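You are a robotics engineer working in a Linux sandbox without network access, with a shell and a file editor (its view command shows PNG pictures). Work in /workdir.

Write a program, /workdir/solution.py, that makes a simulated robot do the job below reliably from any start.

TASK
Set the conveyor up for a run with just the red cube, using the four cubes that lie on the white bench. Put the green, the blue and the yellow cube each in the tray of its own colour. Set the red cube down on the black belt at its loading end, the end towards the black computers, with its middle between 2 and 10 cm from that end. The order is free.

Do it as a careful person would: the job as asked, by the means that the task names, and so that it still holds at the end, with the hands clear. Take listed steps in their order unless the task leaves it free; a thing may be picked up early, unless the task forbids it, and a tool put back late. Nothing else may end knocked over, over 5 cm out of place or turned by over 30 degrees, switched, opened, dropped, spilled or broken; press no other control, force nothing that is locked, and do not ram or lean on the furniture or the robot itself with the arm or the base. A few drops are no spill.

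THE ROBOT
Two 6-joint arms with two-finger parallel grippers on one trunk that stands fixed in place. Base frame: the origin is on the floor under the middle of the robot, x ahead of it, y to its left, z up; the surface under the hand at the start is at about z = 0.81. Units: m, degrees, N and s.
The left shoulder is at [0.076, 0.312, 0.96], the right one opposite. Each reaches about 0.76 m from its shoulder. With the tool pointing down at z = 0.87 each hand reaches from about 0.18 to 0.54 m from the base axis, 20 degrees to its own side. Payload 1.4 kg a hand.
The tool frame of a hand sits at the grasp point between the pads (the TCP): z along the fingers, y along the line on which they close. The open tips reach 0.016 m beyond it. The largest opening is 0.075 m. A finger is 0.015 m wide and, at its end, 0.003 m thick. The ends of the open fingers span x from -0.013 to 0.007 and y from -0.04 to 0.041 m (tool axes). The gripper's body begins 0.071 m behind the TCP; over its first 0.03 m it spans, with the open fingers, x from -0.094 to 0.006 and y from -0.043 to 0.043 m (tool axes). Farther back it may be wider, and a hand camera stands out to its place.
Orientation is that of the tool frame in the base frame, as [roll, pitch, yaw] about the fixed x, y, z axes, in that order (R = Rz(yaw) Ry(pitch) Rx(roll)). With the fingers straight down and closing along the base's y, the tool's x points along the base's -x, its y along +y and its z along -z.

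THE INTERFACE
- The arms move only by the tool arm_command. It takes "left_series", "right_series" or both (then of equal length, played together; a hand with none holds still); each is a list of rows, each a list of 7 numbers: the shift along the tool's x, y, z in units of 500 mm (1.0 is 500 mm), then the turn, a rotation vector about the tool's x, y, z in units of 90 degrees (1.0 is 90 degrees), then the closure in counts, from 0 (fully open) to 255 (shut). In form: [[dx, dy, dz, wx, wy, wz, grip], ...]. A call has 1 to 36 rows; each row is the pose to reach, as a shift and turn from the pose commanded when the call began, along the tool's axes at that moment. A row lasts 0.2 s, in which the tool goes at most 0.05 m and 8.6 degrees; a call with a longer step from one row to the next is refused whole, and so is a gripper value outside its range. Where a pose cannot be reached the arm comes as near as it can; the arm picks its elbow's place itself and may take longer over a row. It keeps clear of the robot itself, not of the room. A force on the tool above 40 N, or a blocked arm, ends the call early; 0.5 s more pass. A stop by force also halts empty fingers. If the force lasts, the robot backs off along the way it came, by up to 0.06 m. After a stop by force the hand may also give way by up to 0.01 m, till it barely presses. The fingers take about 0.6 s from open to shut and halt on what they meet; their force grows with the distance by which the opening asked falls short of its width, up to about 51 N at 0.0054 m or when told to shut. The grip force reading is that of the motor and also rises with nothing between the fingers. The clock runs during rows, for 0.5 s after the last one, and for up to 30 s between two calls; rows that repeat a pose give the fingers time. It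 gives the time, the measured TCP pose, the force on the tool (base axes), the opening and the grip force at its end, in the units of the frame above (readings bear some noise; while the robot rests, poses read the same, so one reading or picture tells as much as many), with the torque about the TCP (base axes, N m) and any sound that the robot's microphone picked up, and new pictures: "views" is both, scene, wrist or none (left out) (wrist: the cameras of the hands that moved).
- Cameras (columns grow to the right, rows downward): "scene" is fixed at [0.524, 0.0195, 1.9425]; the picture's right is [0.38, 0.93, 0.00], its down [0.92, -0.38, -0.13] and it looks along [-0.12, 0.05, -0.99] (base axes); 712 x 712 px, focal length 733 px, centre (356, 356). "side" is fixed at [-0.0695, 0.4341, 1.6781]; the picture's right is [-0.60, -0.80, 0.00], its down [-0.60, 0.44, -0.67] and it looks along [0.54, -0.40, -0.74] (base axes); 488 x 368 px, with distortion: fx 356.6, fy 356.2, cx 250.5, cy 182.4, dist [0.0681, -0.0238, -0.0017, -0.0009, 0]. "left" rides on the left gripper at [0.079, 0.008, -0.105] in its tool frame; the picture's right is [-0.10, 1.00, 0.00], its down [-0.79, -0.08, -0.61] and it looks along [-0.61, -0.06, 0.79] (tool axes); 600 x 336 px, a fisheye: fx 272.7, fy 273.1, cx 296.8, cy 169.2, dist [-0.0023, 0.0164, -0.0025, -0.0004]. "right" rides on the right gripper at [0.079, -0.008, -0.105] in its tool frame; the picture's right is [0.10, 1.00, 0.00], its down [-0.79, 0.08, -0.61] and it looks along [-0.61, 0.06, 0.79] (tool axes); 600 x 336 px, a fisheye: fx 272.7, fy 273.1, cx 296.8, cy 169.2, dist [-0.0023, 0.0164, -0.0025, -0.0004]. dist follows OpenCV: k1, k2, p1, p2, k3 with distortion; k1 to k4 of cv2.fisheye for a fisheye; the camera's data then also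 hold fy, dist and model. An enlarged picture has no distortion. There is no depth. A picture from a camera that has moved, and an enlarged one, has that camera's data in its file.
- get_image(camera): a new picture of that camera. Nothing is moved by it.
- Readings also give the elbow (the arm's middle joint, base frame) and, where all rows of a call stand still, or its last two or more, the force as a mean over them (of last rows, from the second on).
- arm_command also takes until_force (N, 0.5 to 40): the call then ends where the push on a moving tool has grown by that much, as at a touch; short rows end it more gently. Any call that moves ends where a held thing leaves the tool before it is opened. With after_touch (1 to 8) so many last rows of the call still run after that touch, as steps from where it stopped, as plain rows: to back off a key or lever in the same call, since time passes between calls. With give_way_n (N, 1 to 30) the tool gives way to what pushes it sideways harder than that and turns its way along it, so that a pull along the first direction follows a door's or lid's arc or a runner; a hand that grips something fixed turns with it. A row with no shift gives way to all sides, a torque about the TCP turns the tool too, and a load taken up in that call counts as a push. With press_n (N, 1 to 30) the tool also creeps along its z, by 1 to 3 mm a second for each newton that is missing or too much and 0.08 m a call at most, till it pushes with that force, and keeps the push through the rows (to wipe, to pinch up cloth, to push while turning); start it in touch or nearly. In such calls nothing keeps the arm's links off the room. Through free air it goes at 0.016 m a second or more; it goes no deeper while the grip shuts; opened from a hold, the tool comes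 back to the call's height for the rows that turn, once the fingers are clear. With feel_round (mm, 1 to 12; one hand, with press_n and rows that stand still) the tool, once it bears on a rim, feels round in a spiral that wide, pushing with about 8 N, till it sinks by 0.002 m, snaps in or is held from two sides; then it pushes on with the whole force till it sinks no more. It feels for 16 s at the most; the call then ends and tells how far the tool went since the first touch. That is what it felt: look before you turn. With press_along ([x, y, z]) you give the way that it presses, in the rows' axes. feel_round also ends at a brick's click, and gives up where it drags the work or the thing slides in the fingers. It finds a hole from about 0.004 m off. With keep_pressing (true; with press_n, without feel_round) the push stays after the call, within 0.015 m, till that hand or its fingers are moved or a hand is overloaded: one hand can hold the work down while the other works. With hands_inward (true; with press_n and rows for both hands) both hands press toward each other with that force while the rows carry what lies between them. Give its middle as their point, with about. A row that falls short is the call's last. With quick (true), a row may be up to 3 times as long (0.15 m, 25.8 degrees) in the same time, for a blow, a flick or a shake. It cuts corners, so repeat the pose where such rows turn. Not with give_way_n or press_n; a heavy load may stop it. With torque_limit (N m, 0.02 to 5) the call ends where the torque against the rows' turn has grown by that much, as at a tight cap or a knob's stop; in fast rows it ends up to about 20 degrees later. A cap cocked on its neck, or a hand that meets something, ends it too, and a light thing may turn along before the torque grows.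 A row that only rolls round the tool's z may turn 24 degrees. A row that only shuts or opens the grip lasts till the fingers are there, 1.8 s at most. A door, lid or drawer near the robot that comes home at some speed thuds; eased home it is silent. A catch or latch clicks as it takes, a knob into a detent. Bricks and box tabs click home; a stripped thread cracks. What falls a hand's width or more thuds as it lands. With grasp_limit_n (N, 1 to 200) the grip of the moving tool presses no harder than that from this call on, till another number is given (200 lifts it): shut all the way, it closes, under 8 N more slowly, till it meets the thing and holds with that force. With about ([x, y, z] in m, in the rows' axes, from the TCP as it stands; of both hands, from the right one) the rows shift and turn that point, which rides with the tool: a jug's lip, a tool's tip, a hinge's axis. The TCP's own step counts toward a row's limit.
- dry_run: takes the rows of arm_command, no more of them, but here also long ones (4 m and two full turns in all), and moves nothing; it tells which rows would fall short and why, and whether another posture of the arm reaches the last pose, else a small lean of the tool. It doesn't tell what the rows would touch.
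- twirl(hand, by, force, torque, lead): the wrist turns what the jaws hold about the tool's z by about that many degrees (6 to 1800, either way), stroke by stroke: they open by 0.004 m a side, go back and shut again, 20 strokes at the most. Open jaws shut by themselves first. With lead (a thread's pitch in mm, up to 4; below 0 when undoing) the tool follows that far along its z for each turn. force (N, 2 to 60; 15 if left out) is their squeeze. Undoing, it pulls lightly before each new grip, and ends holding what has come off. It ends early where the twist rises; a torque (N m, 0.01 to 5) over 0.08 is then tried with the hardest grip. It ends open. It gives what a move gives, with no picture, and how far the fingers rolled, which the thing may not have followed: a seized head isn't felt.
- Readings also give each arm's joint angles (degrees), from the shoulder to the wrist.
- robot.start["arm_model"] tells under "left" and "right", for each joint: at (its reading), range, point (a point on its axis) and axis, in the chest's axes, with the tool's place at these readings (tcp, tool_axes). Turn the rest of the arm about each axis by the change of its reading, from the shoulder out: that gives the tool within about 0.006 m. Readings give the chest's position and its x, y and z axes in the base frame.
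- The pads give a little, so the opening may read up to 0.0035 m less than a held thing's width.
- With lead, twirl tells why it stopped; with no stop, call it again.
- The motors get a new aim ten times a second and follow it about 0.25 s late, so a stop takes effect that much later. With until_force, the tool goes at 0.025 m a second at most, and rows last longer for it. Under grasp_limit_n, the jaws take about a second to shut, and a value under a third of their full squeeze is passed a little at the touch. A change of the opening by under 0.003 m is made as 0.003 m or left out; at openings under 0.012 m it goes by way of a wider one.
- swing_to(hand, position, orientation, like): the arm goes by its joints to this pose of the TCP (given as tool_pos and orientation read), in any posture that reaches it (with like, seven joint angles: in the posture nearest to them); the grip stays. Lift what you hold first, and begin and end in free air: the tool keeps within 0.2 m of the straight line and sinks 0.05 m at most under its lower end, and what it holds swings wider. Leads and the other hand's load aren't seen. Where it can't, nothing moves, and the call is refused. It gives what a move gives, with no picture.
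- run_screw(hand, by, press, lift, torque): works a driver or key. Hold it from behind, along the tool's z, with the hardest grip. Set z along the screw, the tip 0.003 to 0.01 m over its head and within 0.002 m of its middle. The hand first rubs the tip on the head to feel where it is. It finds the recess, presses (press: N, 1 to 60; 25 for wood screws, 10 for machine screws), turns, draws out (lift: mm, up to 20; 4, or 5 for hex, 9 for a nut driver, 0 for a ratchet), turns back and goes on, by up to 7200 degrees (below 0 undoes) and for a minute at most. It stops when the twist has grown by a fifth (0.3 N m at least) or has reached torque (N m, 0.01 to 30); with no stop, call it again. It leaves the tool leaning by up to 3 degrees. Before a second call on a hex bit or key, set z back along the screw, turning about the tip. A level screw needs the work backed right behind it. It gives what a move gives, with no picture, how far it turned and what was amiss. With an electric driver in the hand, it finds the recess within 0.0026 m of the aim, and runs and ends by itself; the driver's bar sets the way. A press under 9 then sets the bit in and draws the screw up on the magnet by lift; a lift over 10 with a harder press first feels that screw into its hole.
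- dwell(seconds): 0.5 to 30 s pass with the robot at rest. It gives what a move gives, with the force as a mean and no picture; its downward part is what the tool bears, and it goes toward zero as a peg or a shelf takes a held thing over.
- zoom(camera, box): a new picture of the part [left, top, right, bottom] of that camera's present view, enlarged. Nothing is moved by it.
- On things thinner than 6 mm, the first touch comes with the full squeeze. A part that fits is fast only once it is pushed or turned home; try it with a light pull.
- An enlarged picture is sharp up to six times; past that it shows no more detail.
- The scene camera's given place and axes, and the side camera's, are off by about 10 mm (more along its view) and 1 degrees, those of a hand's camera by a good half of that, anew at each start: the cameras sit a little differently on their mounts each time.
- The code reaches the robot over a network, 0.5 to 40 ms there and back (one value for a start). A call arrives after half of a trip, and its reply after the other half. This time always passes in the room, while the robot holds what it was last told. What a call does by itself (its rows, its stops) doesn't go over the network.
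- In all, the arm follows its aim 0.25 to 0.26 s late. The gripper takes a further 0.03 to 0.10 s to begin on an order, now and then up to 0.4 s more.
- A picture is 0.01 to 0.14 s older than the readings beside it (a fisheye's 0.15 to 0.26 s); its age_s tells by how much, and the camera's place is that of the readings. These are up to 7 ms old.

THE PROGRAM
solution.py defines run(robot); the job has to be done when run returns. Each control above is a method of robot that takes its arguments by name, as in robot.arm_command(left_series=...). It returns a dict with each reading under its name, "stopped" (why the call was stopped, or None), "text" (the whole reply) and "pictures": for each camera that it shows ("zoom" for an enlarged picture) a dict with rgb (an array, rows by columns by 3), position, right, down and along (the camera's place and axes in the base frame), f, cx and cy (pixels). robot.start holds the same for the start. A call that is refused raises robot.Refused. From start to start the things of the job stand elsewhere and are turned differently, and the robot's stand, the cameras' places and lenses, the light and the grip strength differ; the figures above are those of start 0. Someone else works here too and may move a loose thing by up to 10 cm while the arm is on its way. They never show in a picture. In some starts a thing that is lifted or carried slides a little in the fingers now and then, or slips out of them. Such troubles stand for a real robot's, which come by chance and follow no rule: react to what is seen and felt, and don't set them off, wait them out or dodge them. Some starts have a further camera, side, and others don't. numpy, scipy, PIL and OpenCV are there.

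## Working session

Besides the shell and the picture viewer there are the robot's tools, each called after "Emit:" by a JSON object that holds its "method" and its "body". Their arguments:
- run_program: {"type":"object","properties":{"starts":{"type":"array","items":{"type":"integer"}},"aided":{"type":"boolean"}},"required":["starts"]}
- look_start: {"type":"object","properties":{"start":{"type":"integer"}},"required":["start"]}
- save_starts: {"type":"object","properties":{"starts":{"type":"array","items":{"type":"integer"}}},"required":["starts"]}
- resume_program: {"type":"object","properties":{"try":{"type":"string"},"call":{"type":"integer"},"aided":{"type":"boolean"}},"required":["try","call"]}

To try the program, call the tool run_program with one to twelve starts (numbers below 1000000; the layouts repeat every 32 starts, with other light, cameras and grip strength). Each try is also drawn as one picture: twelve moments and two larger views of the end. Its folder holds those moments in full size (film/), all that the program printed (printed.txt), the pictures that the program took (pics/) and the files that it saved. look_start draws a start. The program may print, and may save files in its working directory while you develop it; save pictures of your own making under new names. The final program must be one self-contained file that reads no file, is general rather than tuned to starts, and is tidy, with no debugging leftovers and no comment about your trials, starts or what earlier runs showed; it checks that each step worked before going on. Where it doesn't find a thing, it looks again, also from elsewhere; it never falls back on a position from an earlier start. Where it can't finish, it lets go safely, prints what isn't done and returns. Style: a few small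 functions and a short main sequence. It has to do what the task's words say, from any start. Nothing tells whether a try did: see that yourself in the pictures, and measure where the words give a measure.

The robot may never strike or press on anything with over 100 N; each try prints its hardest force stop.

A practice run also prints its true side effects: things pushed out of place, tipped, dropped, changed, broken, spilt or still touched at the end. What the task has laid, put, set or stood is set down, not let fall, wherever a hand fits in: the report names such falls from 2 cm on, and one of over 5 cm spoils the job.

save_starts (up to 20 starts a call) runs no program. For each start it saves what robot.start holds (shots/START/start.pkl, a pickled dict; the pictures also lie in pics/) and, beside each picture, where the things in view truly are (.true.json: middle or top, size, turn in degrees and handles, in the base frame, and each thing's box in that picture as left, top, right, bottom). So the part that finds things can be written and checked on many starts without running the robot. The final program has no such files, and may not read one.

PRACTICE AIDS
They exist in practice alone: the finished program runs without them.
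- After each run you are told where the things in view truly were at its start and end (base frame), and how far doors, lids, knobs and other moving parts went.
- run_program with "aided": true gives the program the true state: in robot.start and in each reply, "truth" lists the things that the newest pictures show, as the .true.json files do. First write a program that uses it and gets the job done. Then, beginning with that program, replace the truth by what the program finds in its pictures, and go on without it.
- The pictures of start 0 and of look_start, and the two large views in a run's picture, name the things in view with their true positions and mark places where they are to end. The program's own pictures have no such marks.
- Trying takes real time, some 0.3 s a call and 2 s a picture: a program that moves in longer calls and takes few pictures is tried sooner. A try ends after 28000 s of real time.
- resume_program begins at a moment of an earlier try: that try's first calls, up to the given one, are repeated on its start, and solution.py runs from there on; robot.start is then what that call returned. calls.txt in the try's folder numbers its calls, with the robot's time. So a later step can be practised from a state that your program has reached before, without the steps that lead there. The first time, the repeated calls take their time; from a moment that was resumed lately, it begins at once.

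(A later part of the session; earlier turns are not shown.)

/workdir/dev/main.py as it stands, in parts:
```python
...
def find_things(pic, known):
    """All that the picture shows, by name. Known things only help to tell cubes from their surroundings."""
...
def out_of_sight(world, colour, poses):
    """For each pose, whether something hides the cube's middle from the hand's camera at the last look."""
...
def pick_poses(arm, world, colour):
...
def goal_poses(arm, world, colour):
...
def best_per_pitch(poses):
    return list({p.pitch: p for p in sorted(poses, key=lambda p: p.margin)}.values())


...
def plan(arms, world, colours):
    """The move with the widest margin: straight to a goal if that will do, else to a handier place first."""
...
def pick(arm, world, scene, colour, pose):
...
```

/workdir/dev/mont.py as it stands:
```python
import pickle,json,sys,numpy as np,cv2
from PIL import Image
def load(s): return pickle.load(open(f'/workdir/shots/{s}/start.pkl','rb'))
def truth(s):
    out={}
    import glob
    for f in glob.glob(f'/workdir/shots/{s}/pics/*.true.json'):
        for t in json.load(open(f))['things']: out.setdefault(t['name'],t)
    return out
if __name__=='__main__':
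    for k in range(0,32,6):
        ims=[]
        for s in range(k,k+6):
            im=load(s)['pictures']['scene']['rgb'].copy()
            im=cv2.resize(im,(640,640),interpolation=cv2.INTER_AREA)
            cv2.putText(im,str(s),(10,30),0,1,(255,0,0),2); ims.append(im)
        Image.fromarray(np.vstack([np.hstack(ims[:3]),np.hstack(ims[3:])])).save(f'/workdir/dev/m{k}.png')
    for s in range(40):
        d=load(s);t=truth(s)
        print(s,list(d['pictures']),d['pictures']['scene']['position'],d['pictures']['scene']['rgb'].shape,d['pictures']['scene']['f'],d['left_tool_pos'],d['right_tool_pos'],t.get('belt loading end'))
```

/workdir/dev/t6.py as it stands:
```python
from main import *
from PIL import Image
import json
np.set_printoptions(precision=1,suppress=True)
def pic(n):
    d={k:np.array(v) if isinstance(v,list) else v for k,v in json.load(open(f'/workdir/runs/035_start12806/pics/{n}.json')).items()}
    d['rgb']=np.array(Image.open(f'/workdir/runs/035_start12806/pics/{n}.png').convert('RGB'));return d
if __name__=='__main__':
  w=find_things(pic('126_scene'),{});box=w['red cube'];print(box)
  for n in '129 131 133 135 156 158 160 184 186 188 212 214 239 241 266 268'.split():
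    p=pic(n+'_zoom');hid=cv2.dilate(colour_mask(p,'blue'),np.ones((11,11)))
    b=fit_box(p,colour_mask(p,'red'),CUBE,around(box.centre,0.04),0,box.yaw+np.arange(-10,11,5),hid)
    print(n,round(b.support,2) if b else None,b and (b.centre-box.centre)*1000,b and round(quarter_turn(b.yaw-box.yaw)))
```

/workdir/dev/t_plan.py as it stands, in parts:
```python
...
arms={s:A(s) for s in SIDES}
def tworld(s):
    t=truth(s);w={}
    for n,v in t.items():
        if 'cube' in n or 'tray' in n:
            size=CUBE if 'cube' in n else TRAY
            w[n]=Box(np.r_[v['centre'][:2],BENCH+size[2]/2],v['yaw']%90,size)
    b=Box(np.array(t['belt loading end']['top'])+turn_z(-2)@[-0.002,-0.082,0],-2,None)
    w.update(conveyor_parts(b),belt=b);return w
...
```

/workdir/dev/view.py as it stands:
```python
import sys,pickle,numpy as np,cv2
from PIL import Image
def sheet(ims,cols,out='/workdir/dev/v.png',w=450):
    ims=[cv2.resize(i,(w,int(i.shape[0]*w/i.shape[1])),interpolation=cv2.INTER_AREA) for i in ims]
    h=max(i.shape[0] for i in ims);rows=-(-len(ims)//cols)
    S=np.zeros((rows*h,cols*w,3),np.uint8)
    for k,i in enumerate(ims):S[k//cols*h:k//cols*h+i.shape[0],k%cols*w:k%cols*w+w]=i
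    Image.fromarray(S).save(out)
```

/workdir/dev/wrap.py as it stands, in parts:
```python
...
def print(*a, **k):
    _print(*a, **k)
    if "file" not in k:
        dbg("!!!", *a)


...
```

Emit:
{"method": "resume_program", "body": {"try": "035_start12806", "call": 47}}

```text
start 12806: the program ran to its end; ended at 307 s after 96 calls; force stops 0; side effects: none; picture: runs/037_start12806/film.png
truly, at the start (base frame, m): yellow cube middle [0.595, 0.198, 0.912], turned 132.0 degrees; yellow tray middle [0.497, 0.331, 0.916], turned 73.0 degrees; blue cube middle [0.598, 0.119, 0.912], turned -154.0 degrees; blue tray middle [0.455, 0.175, 0.916], turned -144.0 degrees; green cube middle [0.59, 0.072, 0.912], turned 77.0 degrees; green tray middle [0.431, -0.094, 0.916], turned 57.0 degrees; red cube middle [0.526, 0.037, 0.912], turned 142.0 degrees; belt loading end top [0.754, 0.053, 0.955], turned -92.0 degrees; stabiliser button middle [0.789, -0.303, 0.879], slid to -0.0 (shut 0.0, open 0.002); near computer button middle [0.758, -0.442, 1.048], slid to -0.0 (shut 0.0, open 0.002); corner jig middle [0.814, -0.105, 0.901], turned -90.0 degrees
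truly, at the end (base frame, m): yellow cube middle [0.496, 0.333, 0.915], turned 160.0 degrees; yellow tray middle [0.498, 0.331, 0.916], turned 73.0 degrees; blue cube middle [0.442, 0.079, 0.915], turned -138.0 degrees; blue tray middle [0.444, 0.079, 0.916], turned -142.0 degrees; green cube middle [0.424, -0.094, 0.915], turned 60.0 degrees; green tray middle [0.433, -0.096, 0.916], turned 57.0 degrees; red cube middle [0.733, 0.03, 0.967], turned 161.0 degrees; belt loading end top [0.754, 0.053, 0.955], turned -91.0 degrees
truly, parts that move: stabiliser button slides from 0 (shut) to 2 (open) mm: -0 at the start, -0 to -0 on the way, -0 at the end; near computer button slides from 0 (shut) to 2 (open) mm: -0 at the start, -0 to -0 on the way, -0 at the end
```

```bash
cd /workdir/dev; python3 summ.py 036 037; cp main.py /workdir/solution.py; awk 'length>120{print FILENAME": "FNR": "length}' main.py
```

```text
== 036_start12806
 calTrue,[0.0127,-0.0242,0.0002],[0.0042,0.0002,-0.0076] calTrue,[0.015,-0.0023,-0.0031],[-0.0024,0.0054,0.0127]
 #17 red l m15 h-37 p52: c0.45(13,-24,6) c0.49(14,-23,4) w241 TDT p20(2,-0,3)
== 037_start12806
 calTrue,[0.0194,-0.0272,0.0008],[0.0041,0.0003,-0.0071] calTrue,[0.0141,-0.0062,-0.001],[-0.0028,0.0056,0.0124]
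 #14 blue l m13 h-63 p50: c1.00(16,-22,5) c1.00(16,-22,4) w241 t0.92(13,-26,4) t0.95(13,-25,2) TDT p66(-1,2,-1)
 #39 green l m18 h-14 p56: c1.00(17,-22,3) c1.00(18,-18,2) w241 t0.92(12,-28,5) t0.92(12,-26,3) TDT p64(-2,-1,-2)
 #67 red l m15 h-37 p52: c0.50(14,-25,5) c0.50(14,-23,3) w241 TDT p20(0,1,3)
```

Emit:
{"method": "run_program", "body": {"starts": [4829,8030,11231,48006,80018,112024,160003,480010,800000,224002,256021,288011]}}

```text
start 4829: the program ran to its end; ended at 269 s after 129 calls; force stops 0; side effects: none; picture: runs/038_start4829/film.png
truly, at the start (base frame, m): yellow cube middle [0.594, 0.205, 0.912], turned 50.0 degrees; yellow tray middle [0.58, 0.384, 0.916], turned 4.0 degrees; blue cube middle [0.59, 0.036, 0.912], turned -90.0 degrees; blue tray middle [0.511, 0.132, 0.916], turned 87.0 degrees; green cube middle [0.559, -0.022, 0.912], turned -16.0 degrees; green tray middle [0.491, -0.134, 0.916], turned -158.0 degrees; red cube middle [0.5, -0.04, 0.912], turned -90.0 degrees; belt loading end top [0.754, 0.003, 0.955], turned -92.0 degrees; stabiliser button middle [0.789, -0.353, 0.879], slid to -0.0 (shut 0.0, open 0.002); corner jig middle [0.814, -0.155, 0.901], turned -90.0 degrees; near computer button middle [0.758, -0.492, 1.048], slid to -0.0 (shut 0.0, open 0.002)
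truly, at the end (base frame, m): yellow cube middle [0.572, 0.381, 0.915], turned 132.0 degrees; yellow tray middle [0.58, 0.384, 0.916], turned 4.0 degrees; blue cube middle [0.512, 0.129, 0.915], turned -96.0 degrees; blue tray middle [0.511, 0.132, 0.916], turned 87.0 degrees; green cube middle [0.562, -0.126, 0.915], turned 21.0 degrees; green tray middle [0.566, -0.125, 0.916], turned -159.0 degrees; red cube middle [0.744, -0.005, 0.967], turned -77.0 degrees; belt loading end top [0.754, 0.003, 0.955], turned -91.0 degrees
truly, parts that move: stabiliser button slides from 0 (shut) to 2 (open) mm: -0 at the start, -0 to -0 on the way, -0 at the end; near computer button slides from 0 (shut) to 2 (open) mm: -0 at the start, -0 to -0 on the way, -0 at the end; pump button slides from 0 (shut) to 2 (open) mm: -0 at the start, -0 to -0 on the way, -0 at the end
the bench has changed

start 8030: the program ran to its end; ended at 255 s after 125 calls; force stops 0; side effects: none; picture: runs/038_start8030/film.png
truly, at the start (base frame, m): yellow cube middle [0.582, 0.206, 0.912], turned -3.0 degrees; yellow tray middle [0.504, 0.23, 0.916], turned 178.0 degrees; blue cube middle [0.594, 0.026, 0.912], turned -162.0 degrees; blue tray middle [0.479, 0.065, 0.916], turned -177.0 degrees; green cube middle [0.589, -0.091, 0.912], turned -32.0 degrees; green tray middle [0.524, -0.25, 0.916], turned -171.0 degrees; red cube middle [0.533, -0.139, 0.912], turned 104.0 degrees; belt loading end top [0.754, -0.097, 0.955], turned -92.0 degrees
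truly, at the end (base frame, m): yellow cube middle [0.495, 0.298, 0.915], turned 4.0 degrees; yellow tray middle [0.499, 0.298, 0.916], turned 177.0 degrees; blue cube middle [0.476, 0.067, 0.915], turned -176.0 degrees; blue tray middle [0.479, 0.065, 0.916], turned -177.0 degrees; green cube middle [0.525, -0.241, 0.915], turned 9.0 degrees; green tray middle [0.523, -0.242, 0.916], turned -171.0 degrees; red cube middle [0.747, -0.1, 0.967], turned 104.0 degrees; belt loading end top [0.754, -0.097, 0.955], turned -91.0 degrees
truly, parts that move: stabiliser button slides from 0 (shut) to 2 (open) mm: -0 at the start, -0 to -0 on the way, -0 at the end; near computer button slides from 0 (shut) to 2 (open) mm: -0 at the start, -0 to -0 on the way, -0 at the end
the bench has changed

start 11231: the program ran to its end; ended at 368 s after 173 calls; force stops 0; side effects: none; picture: runs/038_start11231/film.png
truly, at the start (base frame, m): yellow cube middle [0.596, 0.236, 0.912], turned -129.0 degrees; yellow tray middle [0.435, 0.333, 0.916], turned 145.0 degrees; blue cube middle [0.588, 0.104, 0.912], turned 93.0 degrees; blue tray middle [0.433, 0.011, 0.916], turned 30.0 degrees; green cube middle [0.591, 0.031, 0.912], turned -94.0 degrees; green tray middle [0.584, -0.121, 0.916], turned -17.0 degrees; red cube middle [0.54, -0.031, 0.912], turned -96.0 degrees; belt loading end top [0.754, 0.053, 0.955], turned -92.0 degrees; stabiliser button middle [0.789, -0.303, 0.879], slid to -0.0 (shut 0.0, open 0.002); near computer button middle [0.758, -0.442, 1.048], slid to -0.0 (shut 0.0, open 0.002); corner jig middle [0.814, -0.105, 0.901], turned -90.0 degrees
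truly, at the end (base frame, m): yellow cube middle [0.441, 0.338, 0.915], turned 145.0 degrees; yellow tray middle [0.435, 0.333, 0.916], turned 145.0 degrees; blue cube middle [0.469, 0.055, 0.915], turned 38.0 degrees; blue tray middle [0.471, 0.053, 0.916], turned 28.0 degrees; green cube middle [0.581, -0.125, 0.915], turned 165.0 degrees; green tray middle [0.587, -0.12, 0.916], turned -17.0 degrees; red cube middle [0.728, 0.041, 0.967], turned -16.0 degrees; belt loading end top [0.754, 0.053, 0.955], turned -91.0 degrees
truly, parts that move: stabiliser button slides from 0 (shut) to 2 (open) mm: -0 at the start, -0 to -0 on the way, -0 at the end; near computer button slides from 0 (shut) to 2 (open) mm: -0 at the start, -0 to -0 on the way, -0 at the end
the bench has changed
the green cube is not seen where the map has it

start 48006: the program ran to its end; ended at 246 s after 120 calls; force stops 0; side effects: none; picture: runs/038_start48006/film.png
truly, at the start (base frame, m): yellow cube middle [0.595, 0.198, 0.912], turned 132.0 degrees; yellow tray middle [0.497, 0.331, 0.916], turned 73.0 degrees; blue cube middle [0.598, 0.119, 0.912], turned -154.0 degrees; blue tray middle [0.455, 0.175, 0.916], turned -144.0 degrees; green cube middle [0.59, 0.072, 0.912], turned 77.0 degrees; green tray middle [0.431, -0.094, 0.916], turned 57.0 degrees; red cube middle [0.526, 0.037, 0.912], turned 142.0 degrees; belt loading end top [0.754, 0.053, 0.955], turned -92.0 degrees; stabiliser button middle [0.789, -0.303, 0.879], slid to -0.0 (shut 0.0, open 0.002); near computer button middle [0.758, -0.442, 1.048], slid to -0.0 (shut 0.0, open 0.002); corner jig middle [0.814, -0.105, 0.901], turned -90.0 degrees
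truly, at the end (base frame, m): yellow cube middle [0.496, 0.331, 0.915], turned 167.0 degrees; yellow tray middle [0.498, 0.331, 0.916], turned 73.0 degrees; blue cube middle [0.459, 0.177, 0.915], turned -144.0 degrees; blue tray middle [0.455, 0.175, 0.916], turned -144.0 degrees; green cube middle [0.425, -0.094, 0.915], turned 57.0 degrees; green tray middle [0.433, -0.096, 0.916], turned 57.0 degrees; red cube middle [0.733, 0.029, 0.967], turned 160.0 degrees; belt loading end top [0.754, 0.053, 0.955], turned -91.0 degrees
truly, parts that move: stabiliser button slides from 0 (shut) to 2 (open) mm: -0 at the start, -0 to -0 on the way, -0 at the end; near computer button slides from 0 (shut) to 2 (open) mm: -0 at the start, -0 to -0 on the way, -0 at the end

start 80018: the program ran to its end; ended at 257 s after 130 calls; force stops 0; side effects: none; picture: runs/038_start80018/film.png
truly, at the start (base frame, m): yellow cube middle [0.574, 0.201, 0.912], turned -171.0 degrees; yellow tray middle [0.583, 0.291, 0.916], turned 83.0 degrees; blue cube middle [0.574, 0.148, 0.912], turned 118.0 degrees; blue tray middle [0.42, 0.08, 0.916], turned -78.0 degrees; green cube middle [0.606, -0.026, 0.912], turned 161.0 degrees; green tray middle [0.563, -0.173, 0.916], turned -76.0 degrees; red cube middle [0.536, -0.048, 0.912], turned -30.0 degrees; belt loading end top [0.754, 0.003, 0.955], turned -92.0 degrees; stabiliser button middle [0.789, -0.353, 0.879], slid to -0.0 (shut 0.0, open 0.002); corner jig middle [0.814, -0.155, 0.901], turned -90.0 degrees; near computer button middle [0.758, -0.492, 1.048], slid to -0.0 (shut 0.0, open 0.002)
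truly, at the end (base frame, m): yellow cube middle [0.578, 0.292, 0.915], turned 175.0 degrees; yellow tray middle [0.586, 0.291, 0.916], turned 83.0 degrees; blue cube middle [0.415, 0.074, 0.915], turned -176.0 degrees; blue tray middle [0.42, 0.08, 0.916], turned -78.0 degrees; green cube middle [0.564, -0.173, 0.915], turned -162.0 degrees; green tray middle [0.568, -0.172, 0.916], turned -76.0 degrees; red cube middle [0.727, -0.013, 0.967], turned -63.0 degrees; belt loading end top [0.754, 0.003, 0.955], turned -91.0 degrees
truly, parts that move: stabiliser button slides from 0 (shut) to 2 (open) mm: -0 at the start, -0 to -0 on the way, -0 at the end; near computer button slides from 0 (shut) to 2 (open) mm: -0 at the start, -0 to -0 on the way, -0 at the end

start 112024: the program ran to its end; ended at 251 s after 121 calls; force stops 0; side effects: none; picture: runs/038_start112024/film.png
truly, at the start (base frame, m): yellow cube middle [0.584, 0.125, 0.912], turned -66.0 degrees; yellow tray middle [0.467, 0.304, 0.916], turned -38.0 degrees; blue cube middle [0.569, -0.018, 0.912], turned 35.0 degrees; blue tray middle [0.475, 0.036, 0.916], turned -110.0 degrees; green cube middle [0.551, -0.074, 0.912], turned -16.0 degrees; green tray middle [0.6, -0.153, 0.916], turned 179.0 degrees; red cube middle [0.492, -0.1, 0.912], turned -30.0 degrees; belt loading end top [0.754, -0.047, 0.955], turned -92.0 degrees
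truly, at the end (base frame, m): yellow cube middle [0.464, 0.311, 0.915], turned -129.0 degrees; yellow tray middle [0.467, 0.304, 0.916], turned -38.0 degrees; blue cube middle [0.472, 0.033, 0.915], turned 71.0 degrees; blue tray middle [0.475, 0.036, 0.916], turned -110.0 degrees; green cube middle [0.589, -0.154, 0.915], turned -89.0 degrees; green tray middle [0.602, -0.153, 0.916], turned 179.0 degrees; red cube middle [0.723, -0.062, 0.967], turned -58.0 degrees; belt loading end top [0.754, -0.047, 0.955], turned -91.0 degrees
truly, parts that move: stabiliser button slides from 0 (shut) to 2 (open) mm: -0 at the start, -0 to -0 on the way, -0 at the end; near computer button slides from 0 (shut) to 2 (open) mm: -0 at the start, -0 to -0 on the way, -0 at the end

start 160003: the program ran to its end; ended at 252 s after 128 calls; force stops 0; side effects: none; picture: runs/038_start160003/film.png
truly, at the start (base frame, m): yellow cube middle [0.595, 0.253, 0.912], turned 106.0 degrees; yellow tray middle [0.493, 0.253, 0.916], turned 23.0 degrees; blue cube middle [0.593, 0.047, 0.912], turned 58.0 degrees; blue tray middle [0.45, 0.078, 0.916], turned 9.0 degrees; green cube middle [0.597, -0.019, 0.912], turned -157.0 degrees; green tray middle [0.592, -0.162, 0.916], turned -74.0 degrees; red cube middle [0.515, -0.05, 0.912], turned -14.0 degrees; belt loading end top [0.754, 0.003, 0.955], turned -92.0 degrees; corner jig middle [0.814, -0.155, 0.901], turned -90.0 degrees; near computer button middle [0.758, -0.492, 1.048], slid to -0.0 (shut 0.0, open 0.002)
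truly, at the end (base frame, m): yellow cube middle [0.496, 0.251, 0.915], turned 111.0 degrees; yellow tray middle [0.493, 0.253, 0.916], turned 23.0 degrees; blue cube middle [0.447, 0.075, 0.915], turned 97.0 degrees; blue tray middle [0.45, 0.078, 0.916], turned 9.0 degrees; green cube middle [0.592, -0.161, 0.915], turned -166.0 degrees; green tray middle [0.593, -0.161, 0.916], turned -74.0 degrees; red cube middle [0.731, -0.002, 0.967], turned -22.0 degrees; belt loading end top [0.754, 0.003, 0.955], turned -91.0 degrees
truly, parts that move: near computer button slides from 0 (shut) to 2 (open) mm: -0 at the start, -0 to -0 on the way, -0 at the end; stabiliser button slides from 0 (shut) to 2 (open) mm: -0 at the start, -0 to -0 on the way, -0 at the end

start 480010: the program ran to its end; ended at 239 s after 116 calls; force stops 0; side effects: none; picture: runs/038_start480010/film.png
truly, at the start (base frame, m): yellow cube middle [0.59, 0.157, 0.912], turned -99.0 degrees; yellow tray middle [0.476, 0.402, 0.916], turned 173.0 degrees; blue cube middle [0.586, 0.053, 0.912], turned 58.0 degrees; blue tray middle [0.485, 0.118, 0.916], turned -96.0 degrees; green cube middle [0.597, -0.024, 0.912], turned 179.0 degrees; green tray middle [0.463, -0.125, 0.916], turned -95.0 degrees; red cube middle [0.562, -0.086, 0.912], turned 24.0 degrees; belt loading end top [0.754, 0.003, 0.955], turned -92.0 degrees; stabiliser button middle [0.789, -0.353, 0.879], slid to -0.0 (shut 0.0, open 0.002); corner jig middle [0.814, -0.155, 0.901], turned -90.0 degrees; near computer button middle [0.758, -0.492, 1.048], slid to -0.0 (shut 0.0, open 0.002)
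truly, at the end (base frame, m): yellow cube middle [0.478, 0.404, 0.915], turned -94.0 degrees; yellow tray middle [0.476, 0.402, 0.916], turned 173.0 degrees; blue cube middle [0.485, 0.118, 0.915], turned 86.0 degrees; blue tray middle [0.486, 0.118, 0.916], turned -96.0 degrees; green cube middle [0.468, -0.12, 0.915], turned 174.0 degrees; green tray middle [0.463, -0.125, 0.916], turned -95.0 degrees; red cube middle [0.736, -0.006, 0.967], turned 24.0 degrees; belt loading end top [0.754, 0.003, 0.955], turned -91.0 degrees
truly, parts that move: stabiliser button slides from 0 (shut) to 2 (open) mm: -0 at the start, -0 to -0 on the way, -0 at the end; near computer button slides from 0 (shut) to 2 (open) mm: -0 at the start, -0 to -0 on the way, -0 at the end

start 800000: the program ran to its end; ended at 225 s after 112 calls; force stops 0; side effects: none; picture: runs/038_start800000/film.png
truly, at the start (base frame, m): yellow cube middle [0.518, 0.279, 0.912], turned 148.0 degrees; yellow tray middle [0.401, 0.216, 0.916], turned 18.0 degrees; blue cube middle [0.522, 0.2, 0.912], turned 108.0 degrees; blue tray middle [0.436, 0.078, 0.916], turned -95.0 degrees; green cube middle [0.492, -0.006, 0.912], turned -69.0 degrees; green tray middle [0.541, -0.105, 0.916], turned 6.0 degrees; red cube middle [0.437, -0.027, 0.912], turned -152.0 degrees; belt loading end top [0.704, 0.003, 0.955], turned -92.0 degrees; stabiliser button middle [0.739, -0.353, 0.879], slid to -0.0 (shut 0.0, open 0.002); corner jig middle [0.764, -0.155, 0.901], turned -90.0 degrees; near computer button middle [0.708, -0.492, 1.048], slid to -0.0 (shut 0.0, open 0.002)
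truly, at the end (base frame, m): yellow cube middle [0.399, 0.214, 0.915], turned -165.0 degrees; yellow tray middle [0.401, 0.216, 0.916], turned 18.0 degrees; blue cube middle [0.429, 0.078, 0.915], turned 85.0 degrees; blue tray middle [0.436, 0.078, 0.916], turned -95.0 degrees; green cube middle [0.538, -0.106, 0.915], turned -83.0 degrees; green tray middle [0.541, -0.105, 0.916], turned 6.0 degrees; red cube middle [0.697, -0.019, 0.967], turned -179.0 degrees; belt loading end top [0.704, 0.003, 0.955], turned -91.0 degrees
truly, parts that move: stabiliser button slides from 0 (shut) to 2 (open) mm: -0 at the start, -0 to -0 on the way, -0 at the end; near computer button slides from 0 (shut) to 2 (open) mm: -0 at the start, -0 to -0 on the way, -0 at the end

start 224002: the program ran to its end; ended at 243 s after 118 calls; force stops 0; side effects: none; picture: runs/038_start224002/film.png
truly, at the start (base frame, m): yellow cube middle [0.567, 0.135, 0.912], turned -177.0 degrees; yellow tray middle [0.551, 0.336, 0.916], turned 5.0 degrees; blue cube middle [0.571, 0.091, 0.912], turned 27.0 degrees; blue tray middle [0.443, 0.119, 0.916], turned 159.0 degrees; green cube middle [0.587, -0.045, 0.912], turned -147.0 degrees; green tray middle [0.491, -0.221, 0.916], turned -64.0 degrees; red cube middle [0.531, -0.066, 0.912], turned -95.0 degrees; belt loading end top [0.754, -0.047, 0.955], turned -92.0 degrees
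truly, at the end (base frame, m): yellow cube middle [0.55, 0.339, 0.915], turned -82.0 degrees; yellow tray middle [0.556, 0.336, 0.916], turned 5.0 degrees; blue cube middle [0.446, 0.119, 0.915], turned 70.0 degrees; blue tray middle [0.446, 0.117, 0.916], turned 159.0 degrees; green cube middle [0.489, -0.222, 0.915], turned -158.0 degrees; green tray middle [0.493, -0.221, 0.916], turned -64.0 degrees; red cube middle [0.735, -0.055, 0.967], turned -71.0 degrees; belt loading end top [0.754, -0.047, 0.955], turned -91.0 degrees
truly, parts that move: stabiliser button slides from 0 (shut) to 2 (open) mm: -0 at the start, -0 to -0 on the way, -0 at the end; near computer button slides from 0 (shut) to 2 (open) mm: -0 at the start, -0 to -0 on the way, -0 at the end

start 256021: the program ran to its end; ended at 236 s after 113 calls; force stops 0; side effects: none; picture: runs/038_start256021/film.png
truly, at the start (base frame, m): yellow cube middle [0.584, 0.223, 0.912], turned -151.0 degrees; yellow tray middle [0.494, 0.357, 0.916], turned 147.0 degrees; blue cube middle [0.591, 0.173, 0.912], turned 95.0 degrees; blue tray middle [0.496, 0.213, 0.916], turned 107.0 degrees; green cube middle [0.592, 0.086, 0.912], turned -10.0 degrees; green tray middle [0.467, -0.106, 0.916], turned -106.0 degrees; red cube middle [0.509, 0.042, 0.912], turned 137.0 degrees; belt loading end top [0.754, 0.053, 0.955], turned -92.0 degrees; stabiliser button middle [0.789, -0.303, 0.879], slid to -0.0 (shut 0.0, open 0.002); near computer button middle [0.758, -0.442, 1.048], slid to -0.0 (shut 0.0, open 0.002); corner jig middle [0.814, -0.105, 0.901], turned -90.0 degrees
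truly, at the end (base frame, m): yellow cube middle [0.49, 0.359, 0.915], turned 141.0 degrees; yellow tray middle [0.494, 0.357, 0.916], turned 147.0 degrees; blue cube middle [0.495, 0.211, 0.915], turned 103.0 degrees; blue tray middle [0.496, 0.213, 0.916], turned 107.0 degrees; green cube middle [0.462, -0.105, 0.915], turned -19.0 degrees; green tray middle [0.467, -0.106, 0.916], turned -106.0 degrees; red cube middle [0.728, 0.033, 0.967], turned 154.0 degrees; belt loading end top [0.754, 0.053, 0.955], turned -91.0 degrees
truly, parts that move: stabiliser button slides from 0 (shut) to 2 (open) mm: -0 at the start, -0 to -0 on the way, -0 at the end; near computer button slides from 0 (shut) to 2 (open) mm: -0 at the start, -0 to -0 on the way, -0 at the end

start 288011: the program ran to its end; ended at 242 s after 118 calls; force stops 0; side effects: none; picture: runs/038_start288011/film.png
truly, at the start (base frame, m): yellow cube middle [0.576, 0.125, 0.912], turned -96.0 degrees; yellow tray middle [0.483, 0.289, 0.916], turned 17.0 degrees; blue cube middle [0.568, -0.035, 0.912], turned 26.0 degrees; blue tray middle [0.423, 0.055, 0.916], turned 58.0 degrees; green cube middle [0.555, -0.111, 0.912], turned -142.0 degrees; green tray middle [0.612, -0.262, 0.916], turned -101.0 degrees; red cube middle [0.482, -0.149, 0.912], turned -162.0 degrees; belt loading end top [0.754, -0.097, 0.955], turned -92.0 degrees
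truly, at the end (base frame, m): yellow cube middle [0.486, 0.291, 0.915], turned -73.0 degrees; yellow tray middle [0.483, 0.289, 0.916], turned 17.0 degrees; blue cube middle [0.421, 0.051, 0.915], turned 56.0 degrees; blue tray middle [0.423, 0.055, 0.916], turned 58.0 degrees; green cube middle [0.606, -0.267, 0.915], turned 166.0 degrees; green tray middle [0.614, -0.262, 0.916], turned -101.0 degrees; red cube middle [0.745, -0.105, 0.967], turned -165.0 degrees; belt loading end top [0.754, -0.097, 0.955], turned -91.0 degrees
truly, parts that move: near computer button slides from 0 (shut) to 2 (open) mm: -0 at the start, -0 to -0 on the way, -0 at the end; stabiliser button slides from 0 (shut) to 2 (open) mm: -0 at the start, -0 to -0 on the way, -0 at the end; near mouse wheel turns from 0 (shut) to 360 (open) degrees: -0 at the start, -0 to -0 on the way, -0 at the end; pump button slides from 0 (shut) to 2 (open) mm: -0 at the start, -0 to -0 on the way, -0 at the end
```

```bash
cd /workdir/dev; cat > t5.py <<'E'
import numpy as np,cv2,glob,re
from PIL import Image
from view import sheet
d='/workdir/runs/038_start11231/pics/'
fs=sorted(f[len(d):-4] for f in glob.glob(d+'*.png'))
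# the pick with five looks in a row
k=next(i for i in range(len(fs)) if 'scene' in fs[i] and all('zoom' in f for f in fs[i+1:i+6]) and int(fs[i][:3])>20)
ims=[]
for n in [fs[k-1],fs[k],fs[k+1],fs[k+2],fs[k+5]]:
    im=np.array(Image.open(d+n+'.png').convert('RGB'));cv2.putText(im,n,(10,40),0,1.3,(255,0,255),3);ims.append(im)
sheet(ims,5,w=300)
import shutil;shutil.copy('v.png','w.png')
ims=[]
for r in sorted(glob.glob('/workdir/runs/038_*')):
    im=np.array(Image.open(sorted(glob.glob(r+'/pics/*scene.png'))[-1]).convert('RGB'));cv2.putText(im,r.split('start')[-1],(10,50),0,1.6,(255,0,255),3);ims.append(im)
sheet(ims,4,w=350)
E
python3 t5.py; cmp main.py ../solution.py && echo same
```

```text
same
```

View /workdir/dev/w.png

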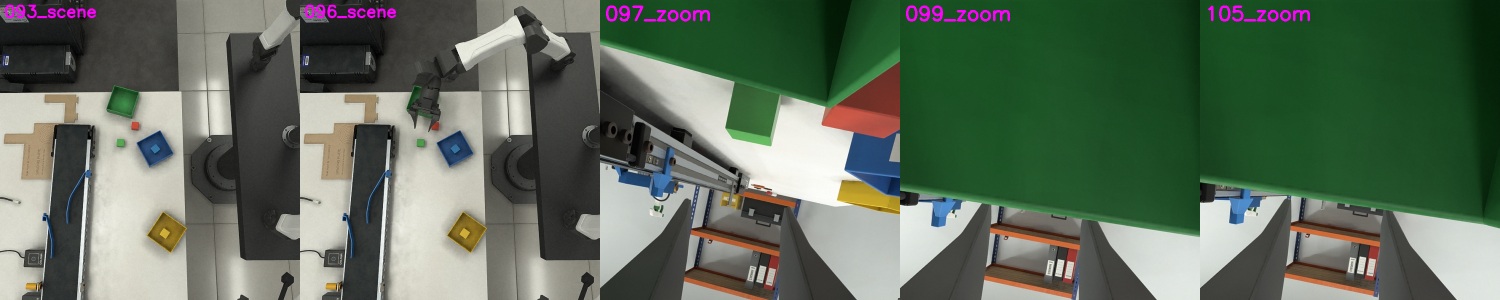

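View /workdir/dev/v.png

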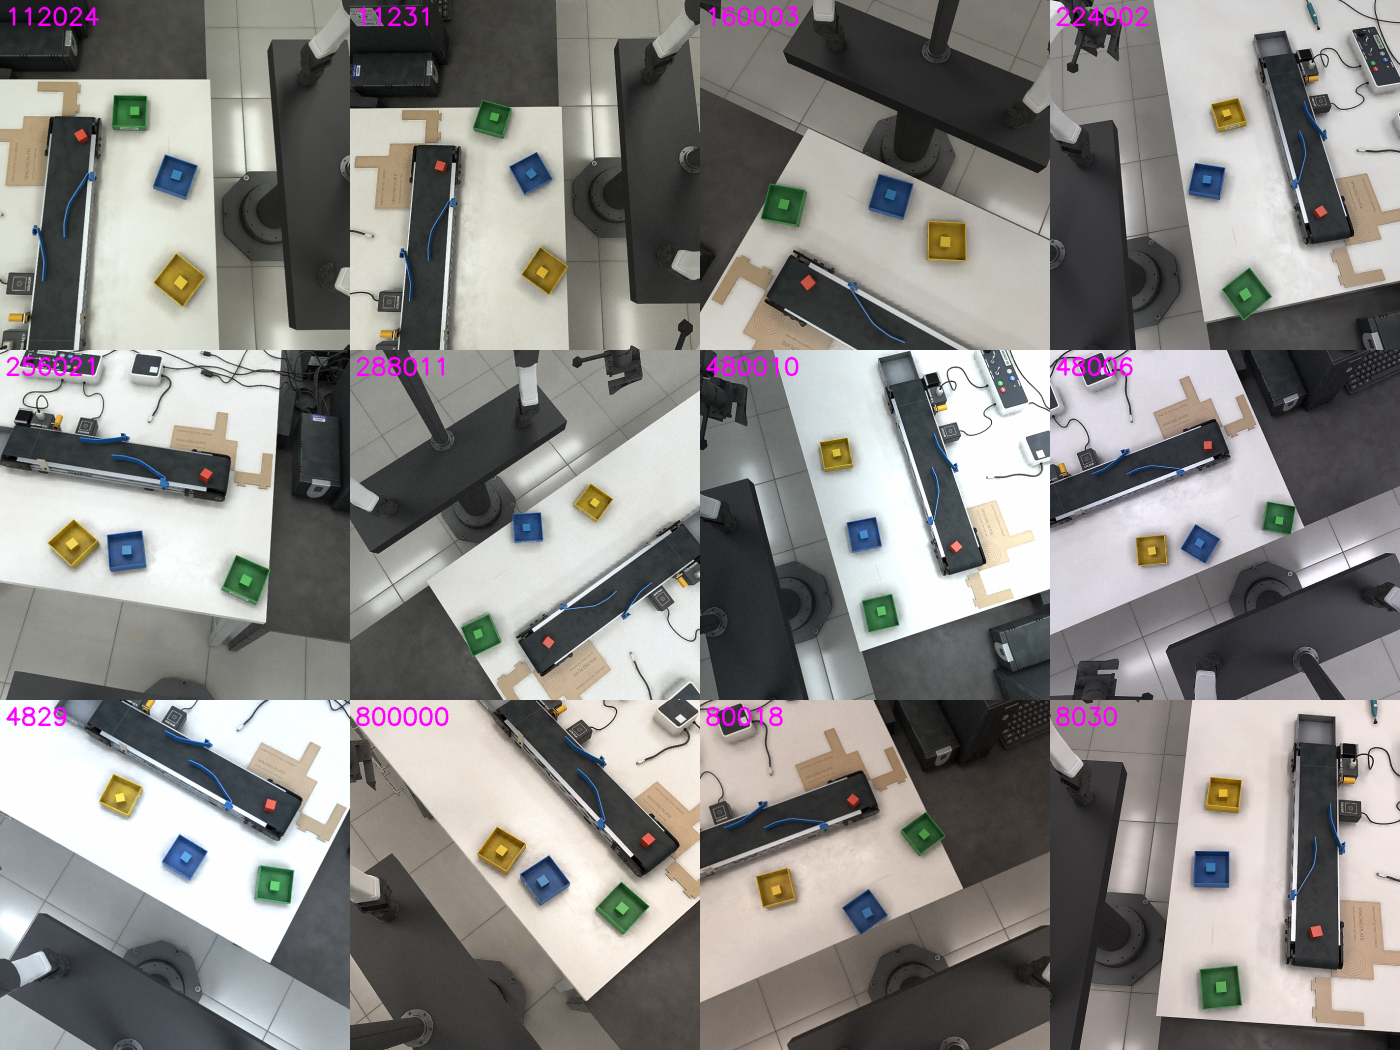

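```bash
cd /workdir/dev; for n in 097 099 101 103 105; do cat ../runs/038_start11231/pics/${n}_zoom.json | tr -d ' \n' | sed 's/"right.*"along/"along/' | cut -c1-80; echo; done; sed -i 's#035_start12806#038_start11231#g' t6.py; cat > t7.py <<'E'
from t6 import *
from t_plan import arms,sim,tworld
np.set_printoptions(precision=3,suppress=True)
w=find_things(pic('093_scene'),{});t=tworld(31)
print({k:(v.centre,(v.centre-t[k].centre)[:2]) for k,v in w.items() if k in('green cube','green tray','red cube','blue tray')})
off=t['green cube'].centre-w['green cube'].centre
for z in (0,0.012,0.02):
  for a in arms.values():a.shift=off+[0,0,z]
  m=plan(arms,w,['red','green']);print(z,m.colour,m.side,m.to_goal,round(m.margin*1000,1),round(m.pick.margin*1000,1),round(m.pick.heading),m.pick.pitch)
  for c in ('green','red'):
   for a in arms.values():
    P=pick_poses(a,w,c)
    print('  ',c,a.side,[(int(p.heading),int(p.pitch),round(float(p.margin)*1000,1),bool(out_of_sight(w,c,[p])[0])) for p in sorted(best_per_pitch(P),key=lambda p:-p.margin)[:3]],'goal',round(max((p.margin for p in goal_poses(a,w,c)),default=-1)*1000,1))
E
python3 t7.py
```

```text
{"position":[0.5656,-0.1407,0.9575],"along":[0.1403,0.9886,0.0553],"f":605.8,"cx

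{"position":[0.5804,-0.0978,0.9277],"along":[0.1238,0.9888,0.0834],"f":605.8,"cx

{"position":[0.5783,-0.097,0.9244],"along":[0.1282,0.9879,0.0866],"f":605.8,"cx"

{"position":[0.5787,-0.0966,0.9341],"along":[0.1299,0.9867,0.0982],"f":605.8,"cx

{"position":[0.5775,-0.0975,0.9297],"along":[0.1298,0.987,0.0952],"f":605.8,"cx"

{'green tray': (array([ 0.564, -0.115,  0.916]), array([-0.02 ,  0.006])), 'blue tray': (array([0.451, 0.058, 0.916]), array([0.018, 0.047])), 'red cube': (array([ 0.52 , -0.026,  0.912]), array([-0.02 ,  0.005])), 'green cube': (array([0.57 , 0.037, 0.912]), array([-0.021,  0.006]))}
0 red left True 11.6 10.0 -89 40
   green left [(-3, 52, 18.0, False), (-3, 50, 13.8, False), (-11, 54, 11.8, False)] goal 9.8
   green right [(4, 46, -1.5, False), (-3, 38, -1.9, True), (-3, 36, -2.0, True)] goal 16.4
   red left [(-89, 40, 10.0, False), (-89, 38, 8.5, False), (-7, 42, 7.5, False)] goal 18.1
   red right [(82, 54, 11.2, False), (82, 52, 10.5, False), (82, 50, 9.4, False)] goal 3.4
0.012 red left True 10.2 8.5 -89 38
   green left [(-11, 52, 15.5, False), (-3, 50, 13.8, False), (-3, 48, 9.1, False)] goal 9.1
   green right [(-3, 38, -1.9, True), (-3, 36, -2.0, True), (-3, 34, -2.2, True)] goal 16.4
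   red left [(-89, 38, 8.5, False), (-7, 40, 7.6, False), (-7, 42, 7.5, False)] goal 17.1
   red right [(82, 52, 10.5, False), (82, 50, 9.4, False), (82, 48, 8.3, False)] goal -1.8
0.02 red left True 9.6 7.7 -89 38
   green left [(-3, 50, 13.8, False), (-11, 52, 12.8, False), (-3, 48, 9.1, False)] goal 9.1
   green right [(-3, 38, -1.9, True), (-3, 36, -2.0, True), (-3, 34, -2.2, True)] goal 16.2
   red left [(-89, 38, 7.7, False), (-7, 40, 7.6, False), (-7, 42, 7.5, False)] goal 17.0
   red right [(82, 50, 9.4, False), (82, 48, 8.3, False), (82, 52, 7.7, False)] goal -1.8
```

```bash
cd /workdir/dev; sed -i 's/for z in (0,0.012,0.02)/for z in (-0.01,-0.02)/' t7.py; python3 t7.py | tail -10; grep -n get_image ../runs/038_start11231/calls.txt | sed -n 5,12p | tr '\n' ';'
```

```text
-0.01 red left True 12.1 10.5 -89 40
   green left [(-3, 52, 18.6, False), (-11, 54, 16.0, False), (-3, 50, 13.8, False)] goal 10.6
   green right [(78, 36, 3.0, False), (4, 46, -1.5, False), (-3, 38, -1.9, True)] goal 16.6
   red left [(-89, 40, 10.5, False), (-89, 38, 8.5, False), (-89, 42, 8.0, False)] goal 18.5
   red right [(82, 54, 11.6, False), (82, 52, 10.5, False), (82, 56, 9.6, False)] goal 3.4
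-0.02 red left True 13.1 11.8 -89 42
   green left [(-3, 52, 18.6, False), (-3, 54, 16.6, False), (-3, 50, 13.8, False)] goal 10.6
   green right [(78, 36, 3.0, False), (4, 46, -1.5, False), (-3, 38, -1.9, True)] goal 16.6
   red left [(-89, 42, 11.8, False), (-89, 40, 10.5, False), (-89, 38, 8.5, False)] goal 18.6
   red right [(82, 56, 12.8, False), (82, 54, 11.6, False), (82, 52, 10.5, False)] goal 6.1
34:34 79.1 s get_image;48:48 106.3 s get_image;50:50 114.3 s get_image;60:60 132.0 s get_image;72:72 155.2 s get_image;74:74 164.6 s get_image;88:88 184.2 s get_image;97:97 206.8 s get_image;
```

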